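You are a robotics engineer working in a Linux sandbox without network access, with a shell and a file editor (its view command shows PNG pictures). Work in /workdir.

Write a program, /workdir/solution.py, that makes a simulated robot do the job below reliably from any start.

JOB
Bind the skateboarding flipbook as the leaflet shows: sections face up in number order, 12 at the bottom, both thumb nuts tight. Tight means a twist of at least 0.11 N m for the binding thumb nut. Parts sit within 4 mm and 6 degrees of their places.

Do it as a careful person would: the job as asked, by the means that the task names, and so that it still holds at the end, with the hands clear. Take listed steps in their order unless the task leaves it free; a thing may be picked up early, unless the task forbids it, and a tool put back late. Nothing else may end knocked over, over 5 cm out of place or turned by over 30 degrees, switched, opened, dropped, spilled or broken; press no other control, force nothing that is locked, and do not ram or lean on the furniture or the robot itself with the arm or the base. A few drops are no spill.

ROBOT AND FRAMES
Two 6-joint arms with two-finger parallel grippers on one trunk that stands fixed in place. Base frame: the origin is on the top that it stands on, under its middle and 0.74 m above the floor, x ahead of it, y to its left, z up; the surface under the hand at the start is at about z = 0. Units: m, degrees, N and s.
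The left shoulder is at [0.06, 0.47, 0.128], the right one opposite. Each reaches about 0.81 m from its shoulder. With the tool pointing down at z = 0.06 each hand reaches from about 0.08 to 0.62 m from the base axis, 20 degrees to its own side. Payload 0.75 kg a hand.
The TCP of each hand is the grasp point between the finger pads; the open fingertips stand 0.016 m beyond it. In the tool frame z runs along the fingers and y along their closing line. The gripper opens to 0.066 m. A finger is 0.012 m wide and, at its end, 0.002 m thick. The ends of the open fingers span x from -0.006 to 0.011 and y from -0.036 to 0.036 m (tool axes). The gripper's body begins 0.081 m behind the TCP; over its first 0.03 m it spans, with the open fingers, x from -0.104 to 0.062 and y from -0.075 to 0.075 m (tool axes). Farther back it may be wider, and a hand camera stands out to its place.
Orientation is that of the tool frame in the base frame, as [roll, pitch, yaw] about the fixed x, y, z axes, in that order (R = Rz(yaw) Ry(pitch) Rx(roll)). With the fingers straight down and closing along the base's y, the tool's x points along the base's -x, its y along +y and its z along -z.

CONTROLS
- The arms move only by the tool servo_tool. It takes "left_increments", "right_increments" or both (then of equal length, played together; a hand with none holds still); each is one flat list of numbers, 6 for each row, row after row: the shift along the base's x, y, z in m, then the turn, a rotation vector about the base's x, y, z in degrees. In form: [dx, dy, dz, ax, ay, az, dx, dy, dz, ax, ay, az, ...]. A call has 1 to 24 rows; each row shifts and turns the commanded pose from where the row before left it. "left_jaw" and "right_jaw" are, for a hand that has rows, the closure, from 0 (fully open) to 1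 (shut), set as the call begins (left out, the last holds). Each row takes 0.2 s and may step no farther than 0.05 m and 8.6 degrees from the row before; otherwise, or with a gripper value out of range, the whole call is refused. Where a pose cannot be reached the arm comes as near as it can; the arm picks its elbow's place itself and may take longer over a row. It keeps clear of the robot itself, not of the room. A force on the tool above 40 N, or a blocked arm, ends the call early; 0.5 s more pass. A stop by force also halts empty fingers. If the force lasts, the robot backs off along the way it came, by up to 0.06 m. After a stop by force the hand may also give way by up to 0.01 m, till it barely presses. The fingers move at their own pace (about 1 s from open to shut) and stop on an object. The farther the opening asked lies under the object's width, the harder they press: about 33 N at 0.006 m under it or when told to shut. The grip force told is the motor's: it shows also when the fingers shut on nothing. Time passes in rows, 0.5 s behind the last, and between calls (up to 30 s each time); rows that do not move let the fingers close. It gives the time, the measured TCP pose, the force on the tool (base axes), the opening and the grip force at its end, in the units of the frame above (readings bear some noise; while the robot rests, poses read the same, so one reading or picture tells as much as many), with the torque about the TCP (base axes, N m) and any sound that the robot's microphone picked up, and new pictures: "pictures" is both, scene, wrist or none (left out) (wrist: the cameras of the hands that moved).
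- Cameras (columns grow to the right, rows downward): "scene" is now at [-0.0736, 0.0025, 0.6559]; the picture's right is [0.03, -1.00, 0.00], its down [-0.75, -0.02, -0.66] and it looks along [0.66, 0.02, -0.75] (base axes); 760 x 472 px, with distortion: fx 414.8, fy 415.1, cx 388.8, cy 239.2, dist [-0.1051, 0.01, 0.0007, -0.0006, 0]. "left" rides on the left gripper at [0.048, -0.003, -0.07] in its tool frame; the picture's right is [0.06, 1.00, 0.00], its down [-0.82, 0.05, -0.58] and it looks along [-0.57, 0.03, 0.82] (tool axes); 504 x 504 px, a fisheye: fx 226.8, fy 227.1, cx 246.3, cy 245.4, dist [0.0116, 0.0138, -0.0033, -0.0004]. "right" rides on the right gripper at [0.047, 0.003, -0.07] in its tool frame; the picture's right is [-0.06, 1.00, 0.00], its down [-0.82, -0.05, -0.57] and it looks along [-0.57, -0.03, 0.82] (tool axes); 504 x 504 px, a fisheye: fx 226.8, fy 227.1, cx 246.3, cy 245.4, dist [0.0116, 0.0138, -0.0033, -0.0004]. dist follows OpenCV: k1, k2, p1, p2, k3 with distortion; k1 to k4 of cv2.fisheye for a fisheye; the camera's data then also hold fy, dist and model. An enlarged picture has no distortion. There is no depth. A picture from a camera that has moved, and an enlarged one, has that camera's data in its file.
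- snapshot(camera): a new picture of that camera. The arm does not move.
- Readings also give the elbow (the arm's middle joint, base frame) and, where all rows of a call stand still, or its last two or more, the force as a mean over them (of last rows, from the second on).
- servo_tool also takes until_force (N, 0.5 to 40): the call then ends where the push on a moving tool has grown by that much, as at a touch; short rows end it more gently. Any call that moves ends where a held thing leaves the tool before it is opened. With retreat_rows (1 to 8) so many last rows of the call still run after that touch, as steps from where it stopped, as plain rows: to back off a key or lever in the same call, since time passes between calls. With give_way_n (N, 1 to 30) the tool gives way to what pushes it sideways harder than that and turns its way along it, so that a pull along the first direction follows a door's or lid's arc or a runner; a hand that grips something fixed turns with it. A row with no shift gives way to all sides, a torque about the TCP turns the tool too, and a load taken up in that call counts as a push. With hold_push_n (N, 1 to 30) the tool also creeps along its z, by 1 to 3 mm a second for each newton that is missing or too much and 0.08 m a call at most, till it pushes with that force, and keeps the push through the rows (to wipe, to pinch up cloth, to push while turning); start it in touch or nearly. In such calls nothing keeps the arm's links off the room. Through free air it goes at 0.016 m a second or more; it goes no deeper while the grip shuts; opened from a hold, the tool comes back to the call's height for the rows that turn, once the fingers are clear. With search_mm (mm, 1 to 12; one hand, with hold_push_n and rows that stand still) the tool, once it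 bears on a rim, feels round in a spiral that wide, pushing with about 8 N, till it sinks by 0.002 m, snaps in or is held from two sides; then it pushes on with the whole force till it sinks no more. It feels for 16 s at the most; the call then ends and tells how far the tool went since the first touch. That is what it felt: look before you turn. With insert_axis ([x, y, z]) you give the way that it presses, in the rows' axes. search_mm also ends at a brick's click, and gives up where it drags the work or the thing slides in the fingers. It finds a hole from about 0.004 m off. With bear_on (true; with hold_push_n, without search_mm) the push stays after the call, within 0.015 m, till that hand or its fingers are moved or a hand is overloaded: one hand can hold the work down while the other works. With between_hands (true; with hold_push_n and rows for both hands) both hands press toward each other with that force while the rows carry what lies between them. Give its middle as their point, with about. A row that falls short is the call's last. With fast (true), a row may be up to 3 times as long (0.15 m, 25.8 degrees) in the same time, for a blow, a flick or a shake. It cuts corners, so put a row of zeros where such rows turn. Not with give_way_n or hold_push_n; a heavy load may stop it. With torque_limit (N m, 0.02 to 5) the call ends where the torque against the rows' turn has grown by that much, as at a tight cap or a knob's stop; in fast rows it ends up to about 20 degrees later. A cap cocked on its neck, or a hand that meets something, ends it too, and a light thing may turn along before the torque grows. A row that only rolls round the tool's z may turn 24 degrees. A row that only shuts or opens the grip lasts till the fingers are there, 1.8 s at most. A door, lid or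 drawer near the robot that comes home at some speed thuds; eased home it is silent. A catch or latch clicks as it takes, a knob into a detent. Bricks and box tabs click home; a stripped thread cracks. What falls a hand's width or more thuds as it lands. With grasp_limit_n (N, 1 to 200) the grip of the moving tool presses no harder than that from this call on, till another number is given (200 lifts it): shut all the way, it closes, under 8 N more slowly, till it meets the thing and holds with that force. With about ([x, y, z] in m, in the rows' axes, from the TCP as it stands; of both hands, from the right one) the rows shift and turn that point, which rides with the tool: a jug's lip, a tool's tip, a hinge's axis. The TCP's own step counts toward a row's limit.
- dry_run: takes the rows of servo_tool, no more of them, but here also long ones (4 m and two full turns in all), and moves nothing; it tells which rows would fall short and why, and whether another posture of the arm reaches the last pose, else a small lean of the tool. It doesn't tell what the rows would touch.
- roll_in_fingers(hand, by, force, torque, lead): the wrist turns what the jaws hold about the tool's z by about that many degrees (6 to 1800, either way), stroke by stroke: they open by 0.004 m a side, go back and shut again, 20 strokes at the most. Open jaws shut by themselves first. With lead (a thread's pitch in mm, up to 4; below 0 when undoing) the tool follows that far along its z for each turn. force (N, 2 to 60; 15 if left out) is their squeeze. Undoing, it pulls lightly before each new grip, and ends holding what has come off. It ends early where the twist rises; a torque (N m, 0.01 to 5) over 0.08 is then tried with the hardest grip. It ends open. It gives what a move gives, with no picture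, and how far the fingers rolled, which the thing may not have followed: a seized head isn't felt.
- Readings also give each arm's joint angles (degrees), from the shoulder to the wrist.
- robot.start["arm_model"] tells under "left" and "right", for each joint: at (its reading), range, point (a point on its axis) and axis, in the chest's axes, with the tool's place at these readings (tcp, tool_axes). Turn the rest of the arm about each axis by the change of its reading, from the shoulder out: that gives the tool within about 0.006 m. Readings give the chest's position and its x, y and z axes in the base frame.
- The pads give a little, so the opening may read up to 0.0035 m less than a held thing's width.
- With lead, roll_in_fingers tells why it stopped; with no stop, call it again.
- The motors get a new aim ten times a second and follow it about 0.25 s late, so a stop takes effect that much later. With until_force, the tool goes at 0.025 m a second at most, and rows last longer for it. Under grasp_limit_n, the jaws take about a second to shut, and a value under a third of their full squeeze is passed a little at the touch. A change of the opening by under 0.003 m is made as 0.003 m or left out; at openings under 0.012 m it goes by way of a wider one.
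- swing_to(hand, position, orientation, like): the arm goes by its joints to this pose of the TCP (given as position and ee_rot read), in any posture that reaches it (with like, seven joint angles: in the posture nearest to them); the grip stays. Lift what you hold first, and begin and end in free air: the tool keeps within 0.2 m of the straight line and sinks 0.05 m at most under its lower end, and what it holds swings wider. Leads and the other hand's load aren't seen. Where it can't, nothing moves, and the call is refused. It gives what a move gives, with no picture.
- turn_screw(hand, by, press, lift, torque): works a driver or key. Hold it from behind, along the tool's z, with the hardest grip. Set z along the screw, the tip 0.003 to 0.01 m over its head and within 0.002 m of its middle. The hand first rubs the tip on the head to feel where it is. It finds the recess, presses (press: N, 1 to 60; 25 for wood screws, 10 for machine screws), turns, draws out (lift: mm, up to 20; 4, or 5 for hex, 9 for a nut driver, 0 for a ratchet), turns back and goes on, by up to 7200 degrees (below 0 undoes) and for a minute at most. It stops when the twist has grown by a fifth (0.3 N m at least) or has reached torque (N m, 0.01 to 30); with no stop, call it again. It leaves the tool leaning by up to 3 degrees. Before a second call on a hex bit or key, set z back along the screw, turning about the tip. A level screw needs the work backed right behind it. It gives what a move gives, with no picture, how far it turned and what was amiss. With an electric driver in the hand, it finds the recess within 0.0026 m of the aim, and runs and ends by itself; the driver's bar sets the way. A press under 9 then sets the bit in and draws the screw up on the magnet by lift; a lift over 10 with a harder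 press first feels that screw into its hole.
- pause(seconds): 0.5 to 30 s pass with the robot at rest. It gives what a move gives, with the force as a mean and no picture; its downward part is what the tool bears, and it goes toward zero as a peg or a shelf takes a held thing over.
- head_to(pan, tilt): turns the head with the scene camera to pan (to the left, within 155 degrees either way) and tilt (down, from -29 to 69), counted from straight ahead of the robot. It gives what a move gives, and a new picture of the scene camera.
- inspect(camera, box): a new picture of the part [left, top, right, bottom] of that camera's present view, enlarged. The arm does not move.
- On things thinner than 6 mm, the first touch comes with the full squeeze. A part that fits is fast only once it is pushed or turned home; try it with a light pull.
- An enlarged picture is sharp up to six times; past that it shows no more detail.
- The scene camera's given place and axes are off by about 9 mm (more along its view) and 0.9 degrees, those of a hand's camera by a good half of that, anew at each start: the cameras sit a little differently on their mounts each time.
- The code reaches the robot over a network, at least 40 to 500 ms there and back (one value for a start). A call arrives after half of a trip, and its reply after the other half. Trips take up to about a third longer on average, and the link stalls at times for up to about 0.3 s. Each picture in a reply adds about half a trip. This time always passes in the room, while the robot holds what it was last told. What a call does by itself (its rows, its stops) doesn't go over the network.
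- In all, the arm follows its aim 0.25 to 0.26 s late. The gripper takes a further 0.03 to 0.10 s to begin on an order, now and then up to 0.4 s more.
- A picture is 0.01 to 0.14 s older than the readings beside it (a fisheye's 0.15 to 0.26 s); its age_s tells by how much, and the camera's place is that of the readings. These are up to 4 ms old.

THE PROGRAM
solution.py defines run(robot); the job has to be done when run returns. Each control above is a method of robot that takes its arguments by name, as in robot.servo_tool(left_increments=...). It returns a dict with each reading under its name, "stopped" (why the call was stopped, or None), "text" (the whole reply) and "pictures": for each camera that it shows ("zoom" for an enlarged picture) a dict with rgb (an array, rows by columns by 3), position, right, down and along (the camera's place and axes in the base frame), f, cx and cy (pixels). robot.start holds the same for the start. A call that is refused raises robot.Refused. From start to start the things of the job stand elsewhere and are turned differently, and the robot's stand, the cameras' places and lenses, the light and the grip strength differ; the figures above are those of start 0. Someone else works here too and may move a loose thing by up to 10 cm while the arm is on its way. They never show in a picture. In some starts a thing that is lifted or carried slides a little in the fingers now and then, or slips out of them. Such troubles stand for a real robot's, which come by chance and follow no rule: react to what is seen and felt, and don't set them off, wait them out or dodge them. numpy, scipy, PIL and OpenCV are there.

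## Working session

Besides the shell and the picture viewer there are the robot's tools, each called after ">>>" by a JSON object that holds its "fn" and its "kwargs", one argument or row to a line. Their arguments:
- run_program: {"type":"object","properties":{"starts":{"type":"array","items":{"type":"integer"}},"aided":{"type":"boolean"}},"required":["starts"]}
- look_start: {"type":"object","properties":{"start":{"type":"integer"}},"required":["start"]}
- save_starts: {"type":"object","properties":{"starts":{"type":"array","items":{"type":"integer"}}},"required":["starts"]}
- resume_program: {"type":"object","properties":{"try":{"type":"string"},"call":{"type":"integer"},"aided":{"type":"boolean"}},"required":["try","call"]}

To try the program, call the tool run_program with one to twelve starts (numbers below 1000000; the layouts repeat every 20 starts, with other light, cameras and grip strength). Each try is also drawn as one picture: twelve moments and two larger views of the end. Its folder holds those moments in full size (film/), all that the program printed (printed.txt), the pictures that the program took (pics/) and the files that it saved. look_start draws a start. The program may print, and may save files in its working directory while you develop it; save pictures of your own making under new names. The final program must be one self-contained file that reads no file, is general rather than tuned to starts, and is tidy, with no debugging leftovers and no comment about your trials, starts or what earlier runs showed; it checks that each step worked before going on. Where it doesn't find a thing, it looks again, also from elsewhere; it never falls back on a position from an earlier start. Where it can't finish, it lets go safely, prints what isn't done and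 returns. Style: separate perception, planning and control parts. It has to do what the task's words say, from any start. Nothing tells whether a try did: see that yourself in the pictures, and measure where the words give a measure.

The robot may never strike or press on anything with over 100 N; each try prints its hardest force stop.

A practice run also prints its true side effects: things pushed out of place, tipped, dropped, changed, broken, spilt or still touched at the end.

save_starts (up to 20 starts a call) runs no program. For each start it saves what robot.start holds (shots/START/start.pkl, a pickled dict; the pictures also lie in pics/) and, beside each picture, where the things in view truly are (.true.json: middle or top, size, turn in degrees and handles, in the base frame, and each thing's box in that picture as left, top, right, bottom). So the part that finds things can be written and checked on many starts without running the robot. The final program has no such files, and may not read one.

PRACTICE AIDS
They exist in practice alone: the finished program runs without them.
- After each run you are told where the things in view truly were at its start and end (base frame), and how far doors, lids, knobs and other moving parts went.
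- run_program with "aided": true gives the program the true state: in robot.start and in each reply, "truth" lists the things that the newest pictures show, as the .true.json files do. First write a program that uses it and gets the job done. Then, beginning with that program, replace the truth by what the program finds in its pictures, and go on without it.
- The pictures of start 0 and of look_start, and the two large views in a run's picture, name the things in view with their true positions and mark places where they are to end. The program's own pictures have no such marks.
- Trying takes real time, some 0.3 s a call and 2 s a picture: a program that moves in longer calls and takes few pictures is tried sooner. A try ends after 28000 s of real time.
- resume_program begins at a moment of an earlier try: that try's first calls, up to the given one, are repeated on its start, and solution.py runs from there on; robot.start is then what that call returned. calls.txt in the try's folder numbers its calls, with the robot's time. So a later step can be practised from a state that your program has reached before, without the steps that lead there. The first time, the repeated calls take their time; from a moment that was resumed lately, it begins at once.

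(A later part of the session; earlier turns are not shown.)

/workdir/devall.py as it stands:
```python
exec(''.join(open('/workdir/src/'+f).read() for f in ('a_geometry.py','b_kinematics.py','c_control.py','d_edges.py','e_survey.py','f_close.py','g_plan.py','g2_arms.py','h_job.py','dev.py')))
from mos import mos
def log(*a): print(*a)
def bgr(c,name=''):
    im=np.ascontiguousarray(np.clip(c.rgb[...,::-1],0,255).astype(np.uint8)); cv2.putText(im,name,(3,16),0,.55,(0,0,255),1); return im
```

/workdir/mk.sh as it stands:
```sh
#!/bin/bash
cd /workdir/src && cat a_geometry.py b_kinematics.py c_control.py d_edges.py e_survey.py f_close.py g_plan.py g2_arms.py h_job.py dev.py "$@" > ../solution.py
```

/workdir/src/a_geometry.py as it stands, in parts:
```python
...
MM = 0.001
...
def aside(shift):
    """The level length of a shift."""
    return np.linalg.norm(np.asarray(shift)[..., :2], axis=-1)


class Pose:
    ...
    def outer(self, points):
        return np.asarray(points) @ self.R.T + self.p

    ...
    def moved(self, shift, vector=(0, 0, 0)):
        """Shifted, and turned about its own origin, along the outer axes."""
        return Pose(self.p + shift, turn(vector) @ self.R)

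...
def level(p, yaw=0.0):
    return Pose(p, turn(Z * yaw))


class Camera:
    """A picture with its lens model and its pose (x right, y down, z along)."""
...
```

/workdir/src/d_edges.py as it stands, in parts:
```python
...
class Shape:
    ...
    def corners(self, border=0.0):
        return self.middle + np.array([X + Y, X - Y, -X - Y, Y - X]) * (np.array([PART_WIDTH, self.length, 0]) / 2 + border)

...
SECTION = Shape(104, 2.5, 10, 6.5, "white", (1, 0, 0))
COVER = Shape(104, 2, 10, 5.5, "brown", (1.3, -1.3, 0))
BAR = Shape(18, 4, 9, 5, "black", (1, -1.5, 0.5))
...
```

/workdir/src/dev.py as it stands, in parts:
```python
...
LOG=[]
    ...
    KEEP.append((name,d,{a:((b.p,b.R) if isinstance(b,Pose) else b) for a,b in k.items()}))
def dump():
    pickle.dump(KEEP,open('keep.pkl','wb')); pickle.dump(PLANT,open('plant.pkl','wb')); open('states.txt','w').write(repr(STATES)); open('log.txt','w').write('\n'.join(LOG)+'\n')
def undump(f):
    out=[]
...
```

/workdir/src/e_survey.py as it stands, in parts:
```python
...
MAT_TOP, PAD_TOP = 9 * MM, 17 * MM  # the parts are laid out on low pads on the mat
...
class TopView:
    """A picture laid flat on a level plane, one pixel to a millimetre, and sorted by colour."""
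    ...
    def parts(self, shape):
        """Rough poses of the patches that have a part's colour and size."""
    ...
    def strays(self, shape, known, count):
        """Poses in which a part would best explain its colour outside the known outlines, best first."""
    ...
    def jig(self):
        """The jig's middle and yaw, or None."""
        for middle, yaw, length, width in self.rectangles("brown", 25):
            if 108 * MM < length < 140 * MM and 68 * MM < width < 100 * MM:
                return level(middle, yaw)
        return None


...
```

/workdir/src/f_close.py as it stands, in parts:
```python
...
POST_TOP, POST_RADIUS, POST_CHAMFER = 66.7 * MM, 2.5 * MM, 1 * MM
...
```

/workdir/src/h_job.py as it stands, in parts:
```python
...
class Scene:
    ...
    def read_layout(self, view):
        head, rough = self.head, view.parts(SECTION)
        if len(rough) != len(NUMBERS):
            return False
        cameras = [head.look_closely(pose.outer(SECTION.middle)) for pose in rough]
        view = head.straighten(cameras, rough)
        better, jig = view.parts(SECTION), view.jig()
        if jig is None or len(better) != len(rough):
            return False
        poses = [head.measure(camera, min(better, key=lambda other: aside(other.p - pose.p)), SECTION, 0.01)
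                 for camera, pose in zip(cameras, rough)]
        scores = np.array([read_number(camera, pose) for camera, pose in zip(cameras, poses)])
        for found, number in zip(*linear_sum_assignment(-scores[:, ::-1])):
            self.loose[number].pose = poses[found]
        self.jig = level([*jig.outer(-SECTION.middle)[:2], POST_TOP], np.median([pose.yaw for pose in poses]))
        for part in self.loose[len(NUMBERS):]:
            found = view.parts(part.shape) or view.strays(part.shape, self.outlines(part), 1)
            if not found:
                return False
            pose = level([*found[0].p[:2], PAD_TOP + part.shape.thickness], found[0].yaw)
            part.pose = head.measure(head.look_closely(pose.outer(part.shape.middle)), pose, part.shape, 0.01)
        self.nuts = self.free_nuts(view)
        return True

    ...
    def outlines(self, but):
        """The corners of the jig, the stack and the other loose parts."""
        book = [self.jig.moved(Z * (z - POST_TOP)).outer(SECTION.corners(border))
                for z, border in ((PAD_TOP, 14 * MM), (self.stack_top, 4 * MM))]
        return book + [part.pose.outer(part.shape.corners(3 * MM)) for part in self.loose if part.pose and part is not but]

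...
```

View /workdir/pics/a.png

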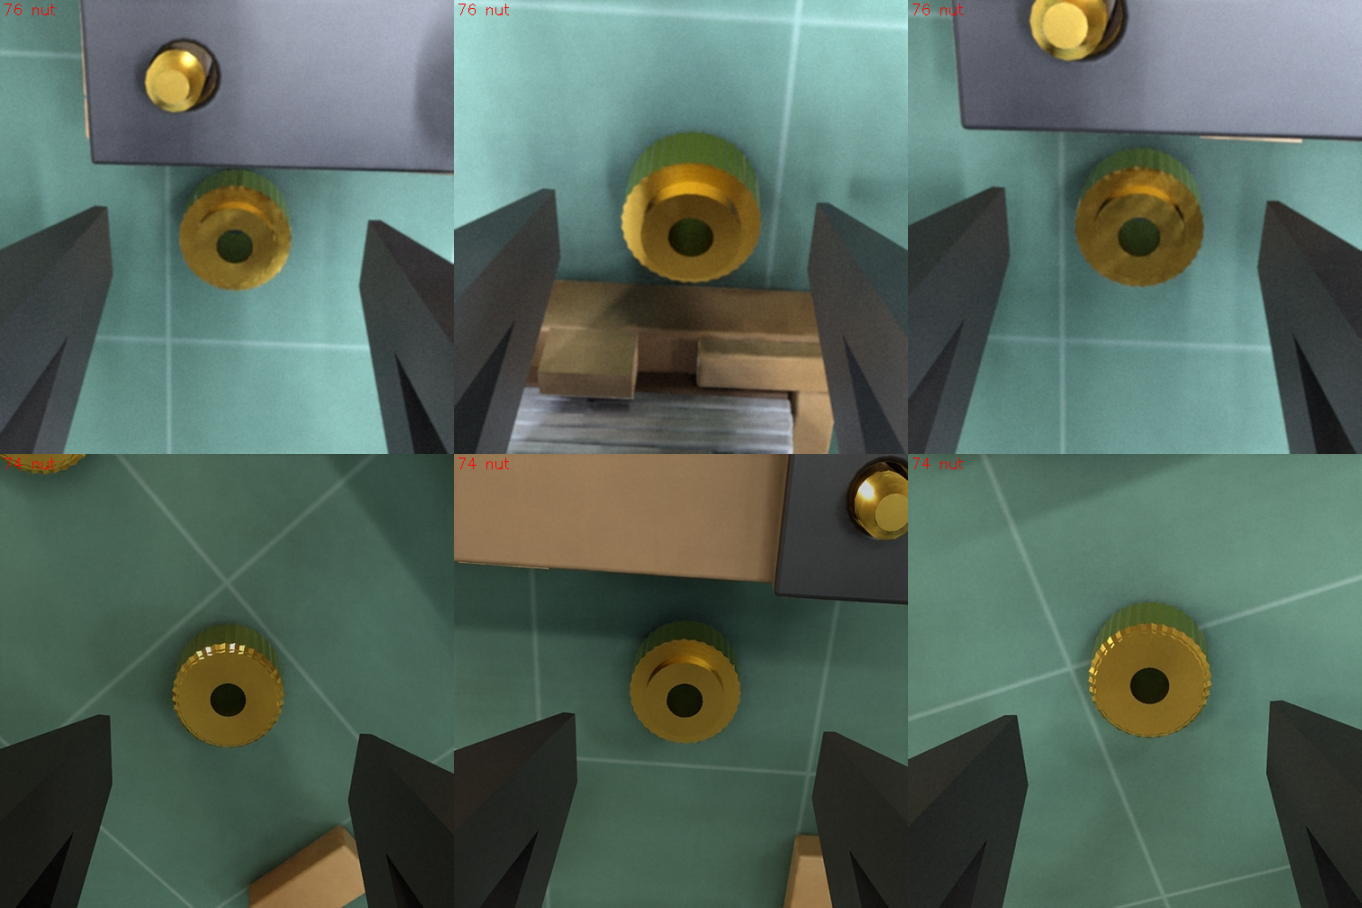

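```bash
cd /workdir; cat > o20.py <<'E'
exec(open('devall.py').read())
import glob,json,os
from PIL import Image
def log(*a): pass
def load(f):
    d=json.load(open(f[:-4]+'.json')); d['rgb']=np.array(Image.open(f).convert('RGB')); return Camera(d)
S=sorted(int(d) for d in os.listdir('shots')); n=0
for s in S:
    c=load(f'shots/{s}/pics/000_scene.png'); v=TopView(c,[0.36,0],(0.3,0.56))
    T=json.load(open(f'shots/{s}/pics/000_scene.true.json'))['things']
    b=[t for t in T if 'bar' in t['name']]
    if not b: continue
    b=np.array(b[0]['centre']); P=v.parts(BAR)
    if len(P)!=1:
        n+=1
        if n<9: print(s,b,[(p.p/MM).round() for p in P],[(p.p/MM).round() for p in v.strays(BAR,[],1)])
print(n,len(S))
E
python o20.py
```

```text
4 [0.41 0.01 0.02] [array([ 510., -247.,   20.]), array([393., -10.,  20.])] [array([393., -10.,  20.])]
11 [0.41 0.01 0.02] [array([ 540., -250.,   20.]), array([421.,  16.,  20.])] [array([421.,  16.,  20.])]
103 [0.41 0.01 0.02] [array([533., 280.,  20.]), array([416.,   7.,  20.])] [array([416.,   7.,  20.])]
106 [0.41 0.01 0.02] [array([512., 306.,  20.]), array([ 516., -215.,   20.]), array([410.,   1.,  20.])] [array([409.,   1.,  20.])]
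121 [0.41 0.01 0.02] [array([ 513., -246.,   20.]), array([510., 270.,  20.]), array([399.,   7.,  20.])] [array([399.,   7.,  20.])]
126 [0.41 0.01 0.02] [array([ 531., -274.,   20.]), array([414.,  -3.,  20.])] [array([414.,  -3.,  20.])]
133 [0.41 0.01 0.02] [array([ 531., -160.,   20.]), array([420.,   5.,  20.])] [array([420.,   5.,  20.])]
140 [0.41 0.01 0.02] [array([523., 310.,  20.]), array([418.,   5.,  20.])] [array([418.,   5.,  20.])]
11 100
```

```bash
cd /workdir; cat > o20.py <<'E'
exec(open('devall.py').read())
import glob,json,os
from PIL import Image
def log(*a): pass
def load(f):
    d=json.load(open(f[:-4]+'.json')); d['rgb']=np.array(Image.open(f).convert('RGB')); return Camera(d)
S=sorted(int(d) for d in os.listdir('shots')); E=[]
for s in S:
    c=load(f'shots/{s}/pics/000_scene.png'); v=TopView(c,[0.36,0],(0.3,0.56))
    T=json.load(open(f'shots/{s}/pics/000_scene.true.json'))['things']
    j=v.jig()
    if j is None: print(s,'nojig'); continue
    j=level([*j.outer(-SECTION.middle)[:2],POST_TOP],j.yaw)
    known=[j.moved(Z*(z-POST_TOP)).outer(SECTION.corners(b)) for z,b in ((PAD_TOP,14*MM),(.025,4*MM))]+[p.outer(SECTION.corners(3*MM)) for p in v.parts(SECTION)]
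    for nm,sh in (('bar',BAR),('cover',COVER)):
        b=[t for t in T if nm in t['name']]
        if not b: continue
        b=np.array(b[0]['centre']); P=v.strays(sh,known,1); Q=v.parts(sh)
        if not P or aside(P[0].outer(sh.middle)-b)>.045 or abs(P[0].yaw)>6: print(s,nm,b,[(p.outer(sh.middle)/MM,p.yaw) for p in P],len(Q))
        elif len(Q)==1: E.append(aside(P[0].outer(sh.middle)-Q[0].outer(sh.middle))/MM)
print(len(E),np.percentile(E,[50,95,100]))
E
python o20.py
```

```text
186 [0.69 2.1  5.  ]
```

```bash
cd /workdir; python - <<'E'
def sub(f,a,b):
    s=open(f).read(); assert s.count(a)==1,(f,a,s.count(a)); open(f,'w').write(s.replace(a,b))
sub('src/h_job.py','found = view.parts(part.shape) or view.strays(part.shape, self.outlines(part), 1)','found = view.strays(part.shape, self.outlines(part), 1)')
sub('src/dev.py','''def dump():
''','''def dump():
    print({k:n for k in ('SLIPPED','RETRY','FAILED','SEEK','MISGRIP','HALT','MOVED','STOPPED','SOUND','REFUSED','TWIST') for n in [sum(l.startswith(k) for l in LOG)] if n})
''')
E
./mk.sh; python -c "exec(open('solution.py').read())"
```

```text
(no output)
```

>>> {"fn": "run_program", "kwargs": {
  "starts": [80,81,82,83,84,85,86,87,88,89,90,91],
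  "aided": true
}}

```text
start 80: the program ran to its end; ended at 2233 s after 1500 calls; force stops 0; side effects: none; picture: runs/035_start80/film.png
truly, at the start (base frame, m): card section one middle [0.385, -0.22, 0.018], turned -90.0 degrees; card section two middle [0.275, 0.12, 0.018], turned -90.0 degrees; card section three middle [0.495, -0.355, 0.018], turned -90.0 degrees; card section four middle [0.385, 0.255, 0.018], turned -90.0 degrees; card section five middle [0.495, 0.255, 0.018], turned -90.0 degrees; card section six middle [0.275, -0.355, 0.018], turned -90.0 degrees; card section seven middle [0.275, 0.255, 0.018], turned -90.0 degrees; card section eight middle [0.495, -0.22, 0.018], turned -90.0 degrees; card section nine middle [0.385, 0.12, 0.018], turned -90.0 degrees; card section ten middle [0.495, 0.12, 0.018], turned -90.0 degrees; card section eleven middle [0.275, -0.22, 0.018], turned -90.0 degrees; card section twelve middle [0.385, -0.355, 0.018], turned -90.0 degrees; front cover middle [0.495, -0.05, 0.018], turned -90.0 degrees; spine bar middle [0.41, 0.005, 0.019], turned -90.0 degrees; binding thumb nut middle [0.419, -0.07, 0.016], turned -164.0 degrees; binding thumb nut middle [0.344, -0.142, 0.016], turned -50.0 degrees
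truly, at the end (base frame, m): card section one middle [0.309, -0.048, 0.057], turned -90.0 degrees; card section two middle [0.309, -0.048, 0.054], turned -90.0 degrees; card section three middle [0.309, -0.048, 0.051], turned -90.0 degrees; card section four middle [0.309, -0.048, 0.049], turned -90.0 degrees; card section five middle [0.309, -0.048, 0.046], turned -90.0 degrees; card section six middle [0.309, -0.049, 0.044], turned -91.0 degrees; card section eight middle [0.308, -0.049, 0.039], turned -91.0 degrees; card section ten middle [0.309, -0.049, 0.034], turned -90.0 degrees; card section eleven middle [0.309, -0.049, 0.031], turned -91.0 degrees; card section twelve middle [0.309, -0.049, 0.028], turned -91.0 degrees; front cover middle [0.308, -0.048, 0.059], turned -91.0 degrees; spine bar middle [0.309, -0.006, 0.06], turned -89.0 degrees; binding thumb nut middle [0.291, -0.005, 0.068], turned -115.0 degrees; binding thumb nut middle [0.328, -0.005, 0.068], turned -61.0 degrees; yellow t-shirt middle [0.419, -0.583, 0.034], its own corners (two of the hem, then the upper outer ends) [[0.488, -0.583, 0.002], [0.431, -0.583, 0.001], [0.391, -0.489, 0.001], [0.478, -0.665, 0.005]], the middle of its top edge [0.328, -0.578, 0.002], 21% lying open; back cover middle [0.309, -0.048, 0.046], turned -90.0 degrees
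{'SLIPPED': 2, 'RETRY': 5, 'FAILED': 2, 'SEEK': 2, 'HALT': 2, 'MOVED': 3, 'STOPPED': 2, 'TWIST': 2}

start 81: the program ran to its end; ended at 1671 s after 1202 calls; force stops 0; side effects: none; picture: runs/035_start81/film.png
truly, at the start (base frame, m): card section one middle [0.385, -0.22, 0.018], turned -90.0 degrees; card section two middle [0.275, 0.12, 0.018], turned -90.0 degrees; card section three middle [0.495, -0.355, 0.018], turned -90.0 degrees; card section four middle [0.385, 0.255, 0.018], turned -90.0 degrees; card section five middle [0.495, 0.255, 0.018], turned -90.0 degrees; card section six middle [0.275, -0.355, 0.018], turned -90.0 degrees; card section seven middle [0.275, 0.255, 0.018], turned -90.0 degrees; card section eight middle [0.495, -0.22, 0.018], turned -90.0 degrees; card section nine middle [0.385, 0.12, 0.018], turned -90.0 degrees; card section ten middle [0.495, 0.12, 0.018], turned -90.0 degrees; card section eleven middle [0.275, -0.22, 0.018], turned -90.0 degrees; card section twelve middle [0.385, -0.355, 0.018], turned -90.0 degrees; front cover middle [0.495, -0.05, 0.018], turned -90.0 degrees; spine bar middle [0.41, 0.005, 0.019], turned -90.0 degrees; binding thumb nut middle [0.387, -0.041, 0.016], turned 140.0 degrees; binding thumb nut middle [0.37, -0.137, 0.016], turned 107.0 degrees
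truly, at the end (base frame, m): card section one middle [0.309, -0.05, 0.054], turned -91.0 degrees; card section three middle [0.31, -0.05, 0.049], turned -90.0 degrees; card section four middle [0.31, -0.049, 0.047], turned -90.0 degrees; card section five middle [0.31, -0.049, 0.044], turned -90.0 degrees; card section six middle [0.31, -0.049, 0.042], turned -90.0 degrees; card section seven middle [0.31, -0.049, 0.039], turned -90.0 degrees; card section eight middle [0.31, -0.049, 0.036], turned -90.0 degrees; card section nine middle [0.31, -0.049, 0.034], turned -90.0 degrees; card section ten middle [0.31, -0.049, 0.031], turned -90.0 degrees; card section eleven middle [0.31, -0.049, 0.029], turned -90.0 degrees; card section twelve middle [0.31, -0.049, 0.026], turned -91.0 degrees; front cover middle [0.311, -0.05, 0.057], turned -89.0 degrees; spine bar middle [0.31, -0.008, 0.06], turned -89.0 degrees; binding thumb nut middle [0.291, -0.007, 0.068], turned -158.0 degrees; binding thumb nut middle [0.328, -0.008, 0.068], turned 127.0 degrees; yellow t-shirt middle [0.419, -0.583, 0.034], its own corners (two of the hem, then the upper outer ends) [[0.488, -0.583, 0.002], [0.431, -0.583, 0.001], [0.39, -0.489, 0.001], [0.478, -0.665, 0.005]], the middle of its top edge [0.328, -0.578, 0.002], 21% lying open
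{'SLIPPED': 1, 'RETRY': 2, 'FAILED': 1, 'SEEK': 1, 'HALT': 1, 'STOPPED': 1, 'TWIST': 2}

start 82: the program ran to its end; ended at 2418 s after 1447 calls; force stops 0; side effects: none; picture: runs/035_start82/film.png
truly, at the start (base frame, m): card section one middle [0.385, -0.17, 0.018], turned -90.0 degrees; card section two middle [0.275, 0.17, 0.018], turned -90.0 degrees; card section three middle [0.495, -0.305, 0.018], turned -90.0 degrees; card section four middle [0.385, 0.305, 0.018], turned -90.0 degrees; card section five middle [0.495, 0.305, 0.018], turned -90.0 degrees; card section six middle [0.275, -0.305, 0.018], turned -90.0 degrees; card section seven middle [0.275, 0.305, 0.018], turned -90.0 degrees; card section eight middle [0.495, -0.17, 0.018], turned -90.0 degrees; card section nine middle [0.385, 0.17, 0.018], turned -90.0 degrees; card section ten middle [0.495, 0.17, 0.018], turned -90.0 degrees; card section eleven middle [0.275, -0.17, 0.018], turned -90.0 degrees; card section twelve middle [0.385, -0.305, 0.018], turned -90.0 degrees; front cover middle [0.495, 0.0, 0.018], turned -90.0 degrees; spine bar middle [0.41, 0.055, 0.019], turned -90.0 degrees; binding thumb nut middle [0.378, 0.017, 0.016], turned 120.0 degrees; binding thumb nut middle [0.372, -0.022, 0.016], turned 47.0 degrees
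truly, at the end (base frame, m): card section one middle [0.309, 0.001, 0.054], turned -90.0 degrees; card section two middle [0.308, 0.001, 0.052], turned -90.0 degrees; card section four middle [0.309, 0.001, 0.047], turned -90.0 degrees; card section five middle [0.309, 0.001, 0.044], turned -90.0 degrees; card section seven middle [0.309, 0.001, 0.039], turned -90.0 degrees; card section eight middle [0.309, 0.001, 0.036], turned -90.0 degrees; card section nine middle [0.309, 0.001, 0.034], turned -90.0 degrees; card section ten middle [0.309, 0.001, 0.031], turned -90.0 degrees; card section eleven middle [0.309, 0.001, 0.029], turned -90.0 degrees; front cover middle [0.309, 0.001, 0.057], turned -90.0 degrees; spine bar middle [0.309, 0.043, 0.06], turned -90.0 degrees; binding thumb nut middle [0.291, 0.043, 0.068], turned 165.0 degrees; binding thumb nut middle [0.328, 0.043, 0.068], turned 60.0 degrees; yellow t-shirt middle [0.419, -0.533, 0.034], its own corners (two of the hem, then the upper outer ends) [[0.488, -0.533, 0.002], [0.431, -0.533, 0.001], [0.39, -0.439, 0.001], [0.478, -0.615, 0.005]], the middle of its top edge [0.328, -0.528, 0.002], 21% lying open; back cover middle [0.309, 0.001, 0.044], turned -90.0 degrees; flipbook project board middle [0.385, 0.0, 0.015], turned -90.0 degrees
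{'SLIPPED': 1, 'RETRY': 5, 'FAILED': 1, 'SEEK': 1, 'HALT': 1, 'STOPPED': 1, 'TWIST': 2}

start 83: the program ran to its end; ended at 2144 s after 1260 calls; force stops 0; side effects: none; picture: runs/035_start83/film.png
truly, at the start (base frame, m): card section one middle [0.385, -0.22, 0.018], turned -90.0 degrees; card section two middle [0.275, 0.12, 0.018], turned -90.0 degrees; card section three middle [0.495, -0.355, 0.018], turned -90.0 degrees; card section four middle [0.385, 0.255, 0.018], turned -90.0 degrees; card section five middle [0.495, 0.255, 0.018], turned -90.0 degrees; card section six middle [0.275, -0.355, 0.018], turned -90.0 degrees; card section seven middle [0.275, 0.255, 0.018], turned -90.0 degrees; card section eight middle [0.495, -0.22, 0.018], turned -90.0 degrees; card section nine middle [0.385, 0.12, 0.018], turned -90.0 degrees; card section ten middle [0.495, 0.12, 0.018], turned -90.0 degrees; card section eleven middle [0.275, -0.22, 0.018], turned -90.0 degrees; card section twelve middle [0.385, -0.355, 0.018], turned -90.0 degrees; front cover middle [0.495, -0.05, 0.018], turned -90.0 degrees; spine bar middle [0.41, 0.005, 0.019], turned -90.0 degrees; binding thumb nut middle [0.41, -0.055, 0.016], turned -90.0 degrees; binding thumb nut middle [0.366, -0.075, 0.016], turned -30.0 degrees
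truly, at the end (base frame, m): card section one middle [0.309, -0.049, 0.054], turned -90.0 degrees; card section three middle [0.309, -0.05, 0.049], turned -90.0 degrees; card section four middle [0.309, -0.049, 0.047], turned -90.0 degrees; card section six middle [0.309, -0.05, 0.042], turned -90.0 degrees; card section eight middle [0.308, -0.05, 0.036], turned -91.0 degrees; card section ten middle [0.309, -0.049, 0.031], turned -90.0 degrees; card section eleven middle [0.309, -0.05, 0.029], turned -90.0 degrees; card section twelve middle [0.31, -0.05, 0.026], turned -90.0 degrees; front cover middle [0.309, -0.05, 0.057], turned -91.0 degrees; spine bar middle [0.309, -0.008, 0.06], turned -90.0 degrees; binding thumb nut middle [0.291, -0.007, 0.068], turned -64.0 degrees; binding thumb nut middle [0.328, -0.008, 0.068], turned -15.0 degrees; yellow t-shirt middle [0.419, -0.583, 0.034], its own corners (two of the hem, then the upper outer ends) [[0.488, -0.583, 0.002], [0.431, -0.583, 0.001], [0.39, -0.489, 0.001], [0.478, -0.665, 0.005]], the middle of its top edge [0.328, -0.578, 0.002], 21% lying open; back cover middle [0.309, -0.049, 0.044], turned -90.0 degrees; flipbook project board middle [0.385, -0.05, 0.015], turned -90.0 degrees
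{'RETRY': 5, 'TWIST': 2}

start 84: the program ran to its end; ended at 1678 s after 1145 calls; force stops 0; side effects: none; picture: runs/035_start84/film.png
truly, at the start (base frame, m): card section one middle [0.385, -0.22, 0.018], turned -90.0 degrees; card section two middle [0.275, 0.12, 0.018], turned -90.0 degrees; card section three middle [0.495, -0.355, 0.018], turned -90.0 degrees; card section four middle [0.385, 0.255, 0.018], turned -90.0 degrees; card section five middle [0.495, 0.255, 0.018], turned -90.0 degrees; card section six middle [0.275, -0.355, 0.018], turned -90.0 degrees; card section seven middle [0.275, 0.255, 0.018], turned -90.0 degrees; card section eight middle [0.495, -0.22, 0.018], turned -90.0 degrees; card section nine middle [0.385, 0.12, 0.018], turned -90.0 degrees; card section ten middle [0.495, 0.12, 0.018], turned -90.0 degrees; card section eleven middle [0.275, -0.22, 0.018], turned -90.0 degrees; card section twelve middle [0.385, -0.355, 0.018], turned -90.0 degrees; front cover middle [0.495, -0.05, 0.018], turned -90.0 degrees; spine bar middle [0.41, 0.005, 0.019], turned -90.0 degrees; binding thumb nut middle [0.419, -0.074, 0.016], turned -46.0 degrees; binding thumb nut middle [0.359, -0.136, 0.016], turned 12.0 degrees
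truly, at the end (base frame, m): card section one middle [0.309, -0.049, 0.054], turned -90.0 degrees; card section two middle [0.309, -0.049, 0.052], turned -90.0 degrees; card section three middle [0.308, -0.049, 0.049], turned -91.0 degrees; card section four middle [0.309, -0.049, 0.047], turned -91.0 degrees; card section five middle [0.308, -0.049, 0.044], turned -91.0 degrees; card section six middle [0.308, -0.049, 0.042], turned -91.0 degrees; card section seven middle [0.308, -0.049, 0.039], turned -91.0 degrees; card section eight middle [0.308, -0.049, 0.036], turned -91.0 degrees; card section nine middle [0.309, -0.049, 0.034], turned -90.0 degrees; card section ten middle [0.309, -0.049, 0.031], turned -90.0 degrees; card section eleven middle [0.309, -0.049, 0.029], turned -90.0 degrees; card section twelve middle [0.309, -0.049, 0.026], turned -90.0 degrees; front cover middle [0.309, -0.049, 0.057], turned -90.0 degrees; spine bar middle [0.309, -0.008, 0.06], turned -90.0 degrees; binding thumb nut middle [0.291, -0.007, 0.068], turned -13.0 degrees; binding thumb nut middle [0.328, -0.007, 0.068], turned 28.0 degrees
{'RETRY': 1, 'TWIST': 2}

start 85: the program ran to its end; ended at 2257 s after 1465 calls; force stops 0; side effects: none; picture: runs/035_start85/film.png
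truly, at the start (base frame, m): card section one middle [0.385, -0.22, 0.018], turned -90.0 degrees; card section two middle [0.275, 0.12, 0.018], turned -90.0 degrees; card section three middle [0.495, -0.355, 0.018], turned -90.0 degrees; card section four middle [0.385, 0.255, 0.018], turned -90.0 degrees; card section five middle [0.495, 0.255, 0.018], turned -90.0 degrees; card section six middle [0.275, -0.355, 0.018], turned -90.0 degrees; card section seven middle [0.275, 0.255, 0.018], turned -90.0 degrees; card section eight middle [0.495, -0.22, 0.018], turned -90.0 degrees; card section nine middle [0.385, 0.12, 0.018], turned -90.0 degrees; card section ten middle [0.495, 0.12, 0.018], turned -90.0 degrees; card section eleven middle [0.275, -0.22, 0.018], turned -90.0 degrees; card section twelve middle [0.385, -0.355, 0.018], turned -90.0 degrees; front cover middle [0.495, -0.05, 0.018], turned -90.0 degrees; spine bar middle [0.41, 0.005, 0.019], turned -90.0 degrees; binding thumb nut middle [0.401, -0.063, 0.016], turned -61.0 degrees; binding thumb nut middle [0.387, -0.109, 0.016], turned -49.0 degrees
truly, at the end (base frame, m): card section one middle [0.309, -0.05, 0.054], turned -91.0 degrees; card section two middle [0.309, -0.05, 0.052], turned -91.0 degrees; card section three middle [0.309, -0.05, 0.049], turned -91.0 degrees; card section four middle [0.31, -0.05, 0.047], turned -90.0 degrees; card section five middle [0.31, -0.05, 0.044], turned -90.0 degrees; card section six middle [0.31, -0.049, 0.042], turned -90.0 degrees; card section seven middle [0.31, -0.049, 0.039], turned -90.0 degrees; card section eight middle [0.31, -0.049, 0.037], turned -90.0 degrees; card section nine middle [0.31, -0.049, 0.034], turned -90.0 degrees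; card section ten middle [0.31, -0.049, 0.031], turned -90.0 degrees; card section eleven middle [0.311, -0.049, 0.029], turned -90.0 degrees; card section twelve middle [0.31, -0.049, 0.026], turned -91.0 degrees; front cover middle [0.309, -0.05, 0.057], turned -91.0 degrees; spine bar middle [0.31, -0.008, 0.06], turned -90.0 degrees; binding thumb nut middle [0.309, 0.019, 0.017], turned 2.0 degrees; binding thumb nut middle [0.292, -0.007, 0.068], turned -30.0 degrees
Stopped: no nut could be set on a post. Not bound: thumb nut.
{'RETRY': 10, 'MOVED': 1, 'TWIST': 1}

start 86: the program ran to its end; ended at 2922 s after 1671 calls; force stops 0; side effects: none; picture: runs/035_start86/film.png
truly, at the start (base frame, m): card section one middle [0.385, -0.22, 0.018], turned -90.0 degrees; card section two middle [0.275, 0.12, 0.018], turned -90.0 degrees; card section three middle [0.495, -0.355, 0.018], turned -90.0 degrees; card section four middle [0.385, 0.255, 0.018], turned -90.0 degrees; card section five middle [0.495, 0.255, 0.018], turned -90.0 degrees; card section six middle [0.275, -0.355, 0.018], turned -90.0 degrees; card section seven middle [0.275, 0.255, 0.018], turned -90.0 degrees; card section eight middle [0.495, -0.22, 0.018], turned -90.0 degrees; card section nine middle [0.385, 0.12, 0.018], turned -90.0 degrees; card section ten middle [0.495, 0.12, 0.018], turned -90.0 degrees; card section eleven middle [0.275, -0.22, 0.018], turned -90.0 degrees; card section twelve middle [0.385, -0.355, 0.018], turned -90.0 degrees; front cover middle [0.495, -0.05, 0.018], turned -90.0 degrees; spine bar middle [0.41, 0.005, 0.019], turned -90.0 degrees; binding thumb nut middle [0.375, -0.028, 0.016], turned 16.0 degrees; binding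 thumb nut middle [0.333, -0.172, 0.016], turned -165.0 degrees
truly, at the end (base frame, m): card section one middle [0.31, -0.051, 0.054], turned -89.0 degrees; card section two middle [0.31, -0.051, 0.052], turned -89.0 degrees; card section three middle [0.31, -0.051, 0.049], turned -89.0 degrees; card section four middle [0.31, -0.051, 0.047], turned -89.0 degrees; card section five middle [0.31, -0.051, 0.044], turned -89.0 degrees; card section six middle [0.311, -0.051, 0.042], turned -89.0 degrees; card section seven middle [0.31, -0.051, 0.039], turned -89.0 degrees; card section eight middle [0.311, -0.051, 0.036], turned -89.0 degrees; card section nine middle [0.311, -0.051, 0.034], turned -89.0 degrees; card section ten middle [0.311, -0.051, 0.031], turned -89.0 degrees; card section eleven middle [0.31, -0.051, 0.029], turned -90.0 degrees; card section twelve middle [0.31, -0.051, 0.026], turned -90.0 degrees; front cover middle [0.31, -0.051, 0.057], turned -89.0 degrees; spine bar middle [0.309, -0.009, 0.06], turned -89.0 degrees; binding thumb nut middle [0.291, -0.009, 0.068], turned 57.0 degrees; binding thumb nut middle [0.328, -0.009, 0.068], turned -139.0 degrees
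{'SLIPPED': 1, 'RETRY': 9, 'FAILED': 1, 'SEEK': 1, 'HALT': 1, 'STOPPED': 1, 'TWIST': 2}

start 87: the program ran to its end; ended at 2111 s after 1285 calls; force stops 0; side effects: none; picture: runs/035_start87/film.png
truly, at the start (base frame, m): card section one middle [0.285, -0.17, 0.018], turned -90.0 degrees; card section two middle [0.175, 0.17, 0.018], turned -90.0 degrees; card section three middle [0.395, -0.305, 0.018], turned -90.0 degrees; card section four middle [0.285, 0.305, 0.018], turned -90.0 degrees; card section five middle [0.395, 0.305, 0.018], turned -90.0 degrees; card section six middle [0.175, -0.305, 0.018], turned -90.0 degrees; card section seven middle [0.175, 0.305, 0.018], turned -90.0 degrees; card section eight middle [0.395, -0.17, 0.018], turned -90.0 degrees; card section nine middle [0.285, 0.17, 0.018], turned -90.0 degrees; card section ten middle [0.395, 0.17, 0.018], turned -90.0 degrees; card section eleven middle [0.175, -0.17, 0.018], turned -90.0 degrees; card section twelve middle [0.285, -0.305, 0.018], turned -90.0 degrees; front cover middle [0.395, 0.0, 0.018], turned -90.0 degrees; spine bar middle [0.31, 0.055, 0.019], turned -90.0 degrees; binding thumb nut middle [0.294, 0.019, 0.016], turned 139.0 degrees; binding thumb nut middle [0.332, -0.047, 0.016], turned 137.0 degrees
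truly, at the end (base frame, m): card section one middle [0.209, 0.0, 0.054], turned -91.0 degrees; card section two middle [0.209, 0.0, 0.052], turned -91.0 degrees; card section three middle [0.209, 0.0, 0.049], turned -91.0 degrees; card section four middle [0.209, 0.0, 0.047], turned -91.0 degrees; card section five middle [0.209, 0.0, 0.044], turned -91.0 degrees; card section six middle [0.209, 0.0, 0.042], turned -92.0 degrees; card section seven middle [0.209, 0.0, 0.039], turned -92.0 degrees; card section eight middle [0.209, 0.0, 0.036], turned -91.0 degrees; card section nine middle [0.21, 0.0, 0.034], turned -91.0 degrees; card section ten middle [0.21, 0.0, 0.031], turned -91.0 degrees; card section eleven middle [0.21, 0.0, 0.029], turned -91.0 degrees; card section twelve middle [0.21, 0.0, 0.026], turned -91.0 degrees; front cover middle [0.21, 0.0, 0.057], turned -91.0 degrees; spine bar middle [0.21, 0.042, 0.06], turned -90.0 degrees; binding thumb nut middle [0.229, 0.042, 0.068], turned 130.0 degrees; binding thumb nut middle [0.192, 0.042, 0.068], turned 136.0 degrees
{'RETRY': 3, 'FAILED': 3, 'SEEK': 3, 'SOUND': 1, 'TWIST': 2}

start 88: the program ran to its end; ended at 2035 s after 1240 calls; force stops 0; side effects: none; picture: runs/035_start88/film.png
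truly, at the start (base frame, m): card section one middle [0.335, -0.17, 0.018], turned -90.0 degrees; card section two middle [0.225, 0.17, 0.018], turned -90.0 degrees; card section three middle [0.445, -0.305, 0.018], turned -90.0 degrees; card section four middle [0.335, 0.305, 0.018], turned -90.0 degrees; card section five middle [0.445, 0.305, 0.018], turned -90.0 degrees; card section six middle [0.225, -0.305, 0.018], turned -90.0 degrees; card section seven middle [0.225, 0.305, 0.018], turned -90.0 degrees; card section eight middle [0.445, -0.17, 0.018], turned -90.0 degrees; card section nine middle [0.335, 0.17, 0.018], turned -90.0 degrees; card section ten middle [0.445, 0.17, 0.018], turned -90.0 degrees; card section eleven middle [0.225, -0.17, 0.018], turned -90.0 degrees; card section twelve middle [0.335, -0.305, 0.018], turned -90.0 degrees; front cover middle [0.445, 0.0, 0.018], turned -90.0 degrees; spine bar middle [0.36, 0.055, 0.019], turned -90.0 degrees; binding thumb nut middle [0.345, -0.066, 0.016], turned -140.0 degrees; binding thumb nut middle [0.277, -0.087, 0.016], turned -57.0 degrees
truly, at the end (base frame, m): card section one middle [0.259, 0.0, 0.054], turned -91.0 degrees; card section two middle [0.259, 0.0, 0.052], turned -91.0 degrees; card section three middle [0.26, 0.0, 0.049], turned -90.0 degrees; card section four middle [0.259, 0.0, 0.047], turned -91.0 degrees; card section six middle [0.259, 0.001, 0.042], turned -91.0 degrees; card section eight middle [0.259, 0.0, 0.036], turned -90.0 degrees; card section ten middle [0.26, 0.0, 0.031], turned -90.0 degrees; card section twelve middle [0.26, 0.001, 0.026], turned -90.0 degrees; front cover middle [0.259, 0.0, 0.057], turned -91.0 degrees; spine bar middle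 [0.26, 0.042, 0.06], turned -90.0 degrees; binding thumb nut middle [0.242, 0.043, 0.068], turned -117.0 degrees; binding thumb nut middle [0.279, 0.042, 0.068], turned -59.0 degrees; yellow t-shirt middle [0.369, -0.533, 0.034], its own corners (two of the hem, then the upper outer ends) [[0.438, -0.533, 0.002], [0.381, -0.533, 0.001], [0.34, -0.439, 0.001], [0.428, -0.615, 0.005]], the middle of its top edge [0.278, -0.528, 0.002], 21% lying open; back cover middle [0.26, 0.001, 0.044], turned -91.0 degrees; flipbook project board middle [0.335, 0.0, 0.015], turned -90.0 degrees
{'SLIPPED': 1, 'RETRY': 3, 'FAILED': 1, 'SEEK': 1, 'HALT': 1, 'STOPPED': 1, 'TWIST': 2}

start 89: the program ran to its end; ended at 1833 s after 1191 calls; force stops 0; side effects: none; picture: runs/035_start89/film.png
truly, at the start (base frame, m): card section one middle [0.385, -0.22, 0.018], turned -90.0 degrees; card section two middle [0.275, 0.12, 0.018], turned -90.0 degrees; card section three middle [0.495, -0.355, 0.018], turned -90.0 degrees; card section four middle [0.385, 0.255, 0.018], turned -90.0 degrees; card section five middle [0.495, 0.255, 0.018], turned -90.0 degrees; card section six middle [0.275, -0.355, 0.018], turned -90.0 degrees; card section seven middle [0.275, 0.255, 0.018], turned -90.0 degrees; card section eight middle [0.495, -0.22, 0.018], turned -90.0 degrees; card section nine middle [0.385, 0.12, 0.018], turned -90.0 degrees; card section ten middle [0.495, 0.12, 0.018], turned -90.0 degrees; card section eleven middle [0.275, -0.22, 0.018], turned -90.0 degrees; card section twelve middle [0.385, -0.355, 0.018], turned -90.0 degrees; front cover middle [0.495, -0.05, 0.018], turned -90.0 degrees; spine bar middle [0.41, 0.005, 0.019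], turned -90.0 degrees; binding thumb nut middle [0.386, -0.033, 0.016], turned -79.0 degrees; binding thumb nut middle [0.439, -0.156, 0.016], turned -127.0 degrees
truly, at the end (base frame, m): card section one middle [0.309, -0.049, 0.055], turned -91.0 degrees; card section two middle [0.309, -0.049, 0.052], turned -91.0 degrees; card section three middle [0.309, -0.049, 0.049], turned -91.0 degrees; card section four middle [0.309, -0.049, 0.047], turned -91.0 degrees; card section five middle [0.309, -0.049, 0.044], turned -91.0 degrees; card section six middle [0.308, -0.049, 0.042], turned -91.0 degrees; card section seven middle [0.309, -0.049, 0.039], turned -90.0 degrees; card section eight middle [0.308, -0.049, 0.037], turned -91.0 degrees; card section nine middle [0.309, -0.049, 0.034], turned -90.0 degrees; card section ten middle [0.309, -0.049, 0.031], turned -90.0 degrees; card section eleven middle [0.31, -0.049, 0.029], turned -90.0 degrees; card section twelve middle [0.309, -0.049, 0.026], turned -90.0 degrees; front cover middle [0.309, -0.049, 0.057], turned -91.0 degrees; spine bar middle [0.31, -0.007, 0.06], turned -91.0 degrees; binding thumb nut middle [0.386, -0.033, 0.016], turned -79.0 degrees; binding thumb nut middle [0.291, -0.007, 0.069], turned 62.0 degrees
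Stopped: a nut doesn't come tight. Not bound: thumb nut, thumb nut.
{'RETRY': 1}

start 90: the program ran to its end; ended at 2307 s after 1613 calls; force stops 0; side effects: none; picture: runs/035_start90/film.png
truly, at the start (base frame, m): card section one middle [0.385, -0.22, 0.018], turned -90.0 degrees; card section two middle [0.275, 0.12, 0.018], turned -90.0 degrees; card section three middle [0.495, -0.355, 0.018], turned -90.0 degrees; card section four middle [0.385, 0.255, 0.018], turned -90.0 degrees; card section five middle [0.495, 0.255, 0.018], turned -90.0 degrees; card section six middle [0.275, -0.355, 0.018], turned -90.0 degrees; card section seven middle [0.275, 0.255, 0.018], turned -90.0 degrees; card section eight middle [0.495, -0.22, 0.018], turned -90.0 degrees; card section nine middle [0.385, 0.12, 0.018], turned -90.0 degrees; card section ten middle [0.495, 0.12, 0.018], turned -90.0 degrees; card section eleven middle [0.275, -0.22, 0.018], turned -90.0 degrees; card section twelve middle [0.385, -0.355, 0.018], turned -90.0 degrees; front cover middle [0.495, -0.05, 0.018], turned -90.0 degrees; spine bar middle [0.41, 0.005, 0.019], turned -90.0 degrees; binding thumb nut middle [0.379, -0.062, 0.016], turned 142.0 degrees; binding thumb nut middle [0.438, -0.201, 0.016], turned 171.0 degrees
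truly, at the end (base frame, m): card section one middle [0.31, -0.049, 0.054], turned -89.0 degrees; card section two middle [0.31, -0.049, 0.052], turned -89.0 degrees; card section three middle [0.31, -0.049, 0.049], turned -89.0 degrees; card section four middle [0.31, -0.049, 0.047], turned -89.0 degrees; card section five middle [0.31, -0.049, 0.044], turned -89.0 degrees; card section six middle [0.31, -0.049, 0.042], turned -89.0 degrees; card section seven middle [0.31, -0.049, 0.039], turned -90.0 degrees; card section eight middle [0.31, -0.05, 0.036], turned -91.0 degrees; card section nine middle [0.31, -0.049, 0.034], turned -90.0 degrees; card section ten middle [0.31, -0.05, 0.031], turned -91.0 degrees; card section eleven middle [0.31, -0.05, 0.029], turned -91.0 degrees; card section twelve middle [0.309, -0.049, 0.026], turned -91.0 degrees; front cover middle [0.31, -0.049, 0.057], turned -90.0 degrees; spine bar middle [0.309, -0.008, 0.059], turned -90.0 degrees; binding thumb nut middle [0.328, -0.007, 0.068], turned 149.0 degrees; binding thumb nut middle [0.291, -0.007, 0.068], turned -139.0 degrees
{'SLIPPED': 1, 'RETRY': 13, 'FAILED': 2, 'SEEK': 2, 'TWIST': 2}

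start 91: the program ran to its end; ended at 1787 s after 1296 calls; force stops 0; side effects: none; picture: runs/035_start91/film.png
truly, at the start (base frame, m): card section one middle [0.385, -0.22, 0.018], turned -90.0 degrees; card section two middle [0.275, 0.12, 0.018], turned -90.0 degrees; card section three middle [0.495, -0.355, 0.018], turned -90.0 degrees; card section four middle [0.385, 0.255, 0.018], turned -90.0 degrees; card section five middle [0.495, 0.255, 0.018], turned -90.0 degrees; card section six middle [0.275, -0.355, 0.018], turned -90.0 degrees; card section seven middle [0.275, 0.255, 0.018], turned -90.0 degrees; card section eight middle [0.495, -0.22, 0.018], turned -90.0 degrees; card section nine middle [0.385, 0.12, 0.018], turned -90.0 degrees; card section ten middle [0.495, 0.12, 0.018], turned -90.0 degrees; card section eleven middle [0.275, -0.22, 0.018], turned -90.0 degrees; card section twelve middle [0.385, -0.355, 0.018], turned -90.0 degrees; front cover middle [0.495, -0.05, 0.018], turned -90.0 degrees; spine bar middle [0.41, 0.005, 0.019], turned -90.0 degrees; binding thumb nut middle [0.441, -0.068, 0.016], turned 37.0 degrees; binding thumb nut middle [0.368, -0.09, 0.016], turned -162.0 degrees
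truly, at the end (base frame, m): card section one middle [0.31, -0.049, 0.054], turned -89.0 degrees; card section two middle [0.309, -0.049, 0.052], turned -90.0 degrees; card section three middle [0.309, -0.049, 0.049], turned -90.0 degrees; card section four middle [0.309, -0.049, 0.047], turned -90.0 degrees; card section five middle [0.309, -0.049, 0.044], turned -90.0 degrees; card section six middle [0.31, -0.049, 0.042], turned -90.0 degrees; card section seven middle [0.309, -0.049, 0.039], turned -90.0 degrees; card section eight middle [0.309, -0.049, 0.036], turned -90.0 degrees; card section nine middle [0.309, -0.049, 0.034], turned -90.0 degrees; card section ten middle [0.309, -0.049, 0.031], turned -90.0 degrees; card section twelve middle [0.309, -0.049, 0.026], turned -90.0 degrees; front cover middle [0.31, -0.049, 0.057], turned -89.0 degrees; spine bar middle [0.309, -0.007, 0.06], turned -89.0 degrees; binding thumb nut middle [0.291, -0.007, 0.068], turned 103.0 degrees; binding thumb nut middle [0.328, -0.007, 0.068], turned -149.0 degrees; yellow t-shirt middle [0.419, -0.583, 0.034], its own corners (two of the hem, then the upper outer ends) [[0.488, -0.583, 0.002], [0.431, -0.583, 0.001], [0.391, -0.489, 0.001], [0.478, -0.665, 0.005]], the middle of its top edge [0.328, -0.578, 0.002], 21% lying open
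{'RETRY': 7, 'MOVED': 1, 'TWIST': 2}
```

```bash
cd /workdir; echo "--85"; awk '/== nut/{p=1} p' runs/035_start85/log.txt | grep -vE "^(around|  turned|  tips)" | awk '/^STATE/{n++} n>=1' | cut -c1-170 | head -40; echo "--89"; awk '/== nut/{p=1} p' runs/035_start89/log.txt | grep -vE "^(  tips)" | cut -c1-190 | sed -n '1,14p;30,50p'
```

```text
--85
STATE 1394
== nut left [ 0. -1.  0.] 1395 2160.5
  nut 0.47 [300.11  18.4   21.73] [-0.01  0.12] [ 0.97 -0.45 35.67]
nuts [[300.16  19.06  22.  ]]
== nut left [ 0. -1.  0.] 1403 2170.9
  nut 0.48 [299.82  16.16  26.34] [0.01 0.09] [ 4.8   2.34 33.58]
nuts [[300.14  18.75  22.  ]]
== nut right [0. 1. 0.] 1414 2186.2
  nut 0.48 [304.28  18.83  22.92] [ 0.14 -0.06] [-2.25  5.54 37.16]
nuts [[300.39  19.2   22.  ]]
== nut right [0. 1. 0.] 1425 2203.0
  nut 0.55 [300.22  21.87  22.24] [ 0.02 -0.01] [ 2.88 -2.05 33.67]
nuts [[300.48  19.43  22.  ]]
== nut left [ 0.   -0.98  0.17] 1442 2224.7
  nut 0.57 [301.44  15.11  30.9 ] [-0.13  0.1 ] [ 4.49  4.4  26.81]
nuts [[300.3   18.93  22.  ]]
== nut left [ 0.   -0.98  0.17] 1457 2243.3
  nut 0.45 [299.45  18.14  21.28] [0.08 0.04] [-2.75  4.53 38.91]
nuts [[299.82  19.29  22.  ]]
--89
== nut right [-0.97  0.26  0.  ] 515 738.7
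  nut 0.86 [ 429.05 -165.     22.53] [ 0.04 -0.01] [ 1.16  2.94 38.15]
  nut 0.88 [ 428.99 -164.9    22.66] [0.12 0.05] [-0.59  1.49 20.49]
down [ 1.36  0.    1.9   0.22 -0.21 -0.17]
  nut 0.88 [ 427.86 -166.14  106.47] [0.75 0.74] [-1.45  0.17  4.82]
post [ 1.73  2.3  -0.  ]
  nut 0.95 [305.18 -28.51 101.31] [-0.36  0.18] [-1.46  0.19  4.83]
on [-0.14 -0.33 -2.16  0.03  0.09  0.13] [([0.386, -0.033, 0.016], -79.0, 0), ([0.291, -0.007, 0.075], -126.0, 0)]
pressed [ 0.5  -0.22  0.93  0.03  0.09  0.12] [([0.386, -0.033, 0.016], -79.0, 0), ([0.292, -0.008, 0.073], -127.0, 0)]
  nut 0.79 [281.36 -17.62  77.46] [-0.04 -0.19] [ 2.52 -2.66 34.3 ]
around 561 [0.53 0.03 0.62] [([0.292, -0.008, 0.073], -127.0, 0)] ([0.311, -0.008, 0.059], -90.0, 0)
  turned 240 False [] [ 0.02  0.06  0.01 -0.    0.01  0.01  0.05  0.03  0.05  0.05] z [2.8 1.8] [-0.3, -0.1, 6.1]
  nut 0.93 [280.61 -16.81  77.17] [-0.13 -0.23] [-1.2  -1.64 22.28]
around 586 [ 0.54 -0.34  2.47] [([0.291, -0.007, 0.072], -6.0, 0)] ([0.31, -0.007, 0.059], -90.0, 0)
  nut 0.9 [280.72 -16.48  74.29] [-0.66 -0.68] [-3.2  -1.95 26.61]
around 725 [-0.07  1.49 -0.23] [([0.291, -0.007, 0.07], -73.0, 0)] ([0.309, -0.007, 0.06], -91.0, 0)
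  turned 240 False [] [ 0.04  0.03  0.03  0.02 -0.01  0.05  0.02  0.05  0.06  0.04] z [3.6 2.1] [2.3, -3.7, 6.3]
  nut 0.86 [280.95 -16.16  73.66] [-0.28 -0.14] [-0.82 -1.89 24.56]
around 754 [  0.75   1.52 -22.12] [([0.291, -0.007, 0.069], 62.0, 0)] ([0.31, -0.007, 0.06], -91.0, 0)
  nut 0.86 [280.69 -15.91  73.28] [-0.24 -0.19] [-0.82 -1.05 28.99]
around 766 [  0.88   1.42 -20.34] [([0.291, -0.007, 0.069], 62.0, 0)] ([0.31, -0.007, 0.06], -91.0, 0)
  nut 0.83 [280.71 -16.67  73.92] [-0.25 -0.05] [-1.21 -1.   28.6 ]
around 778 [  1.98   3.29 -20.72] [([0.291, -0.007, 0.069], 62.0, 0)] ([0.31, -0.007, 0.06], -91.0, 0)
  nut 0.86 [280.83 -16.52  73.95] [-0.25  0.08] [-1.1  -1.84 26.22]
around 790 [  2.96   4.27 -20.14] [([0.291, -0.007, 0.069], 62.0, 0)] ([0.31, -0.007, 0.06], -91.0, 0)
  nut 0.86 [280.82 -16.38  73.74] [-0.26 -0.32] [-3.18 -0.35 27.35]
around 802 [  4.27   4.68 -17.71] [([0.291, -0.007, 0.069], 62.0, 0)] ([0.31, -0.007, 0.06], -91.0, 0)
  nut 0.86 [280.66 -16.43  73.74] [-0.23 -0.02] [-3.6  -1.   25.15]
around 814 [  4.89   5.73 -15.8 ] [([0.291, -0.007, 0.069], 62.0, 0)] ([0.31, -0.007, 0.06], -91.0, 0)
  nut 0.84 [281.1  -16.25  73.58] [-0.15  0.18] [-5.23 -1.17 25.63]
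around 826 [  5.74   5.67 -14.88] [([0.291, -0.007, 0.069], 62.0, 0)] ([0.31, -0.007, 0.06], -91.0, 0)
  nut 0.91 [280.85 -16.22  73.94] [0.02 0.04] [-6.16 -1.83 22.78]
around 838 [  6.14   7.64 -16.78] [([0.291, -0.007, 0.069], 62.0, 0)] ([0.31, -0.007, 0.06], -91.0, 0)
  nut 0.95 [280.92 -16.53  73.99] [0.03 0.03] [-6.7  -1.73 23.54]
around 850 [  7.68   7.57 -16.36] [([0.291, -0.007, 0.069], 62.0, 0)] ([0.31, -0.007, 0.06], -91.0, 0)
```

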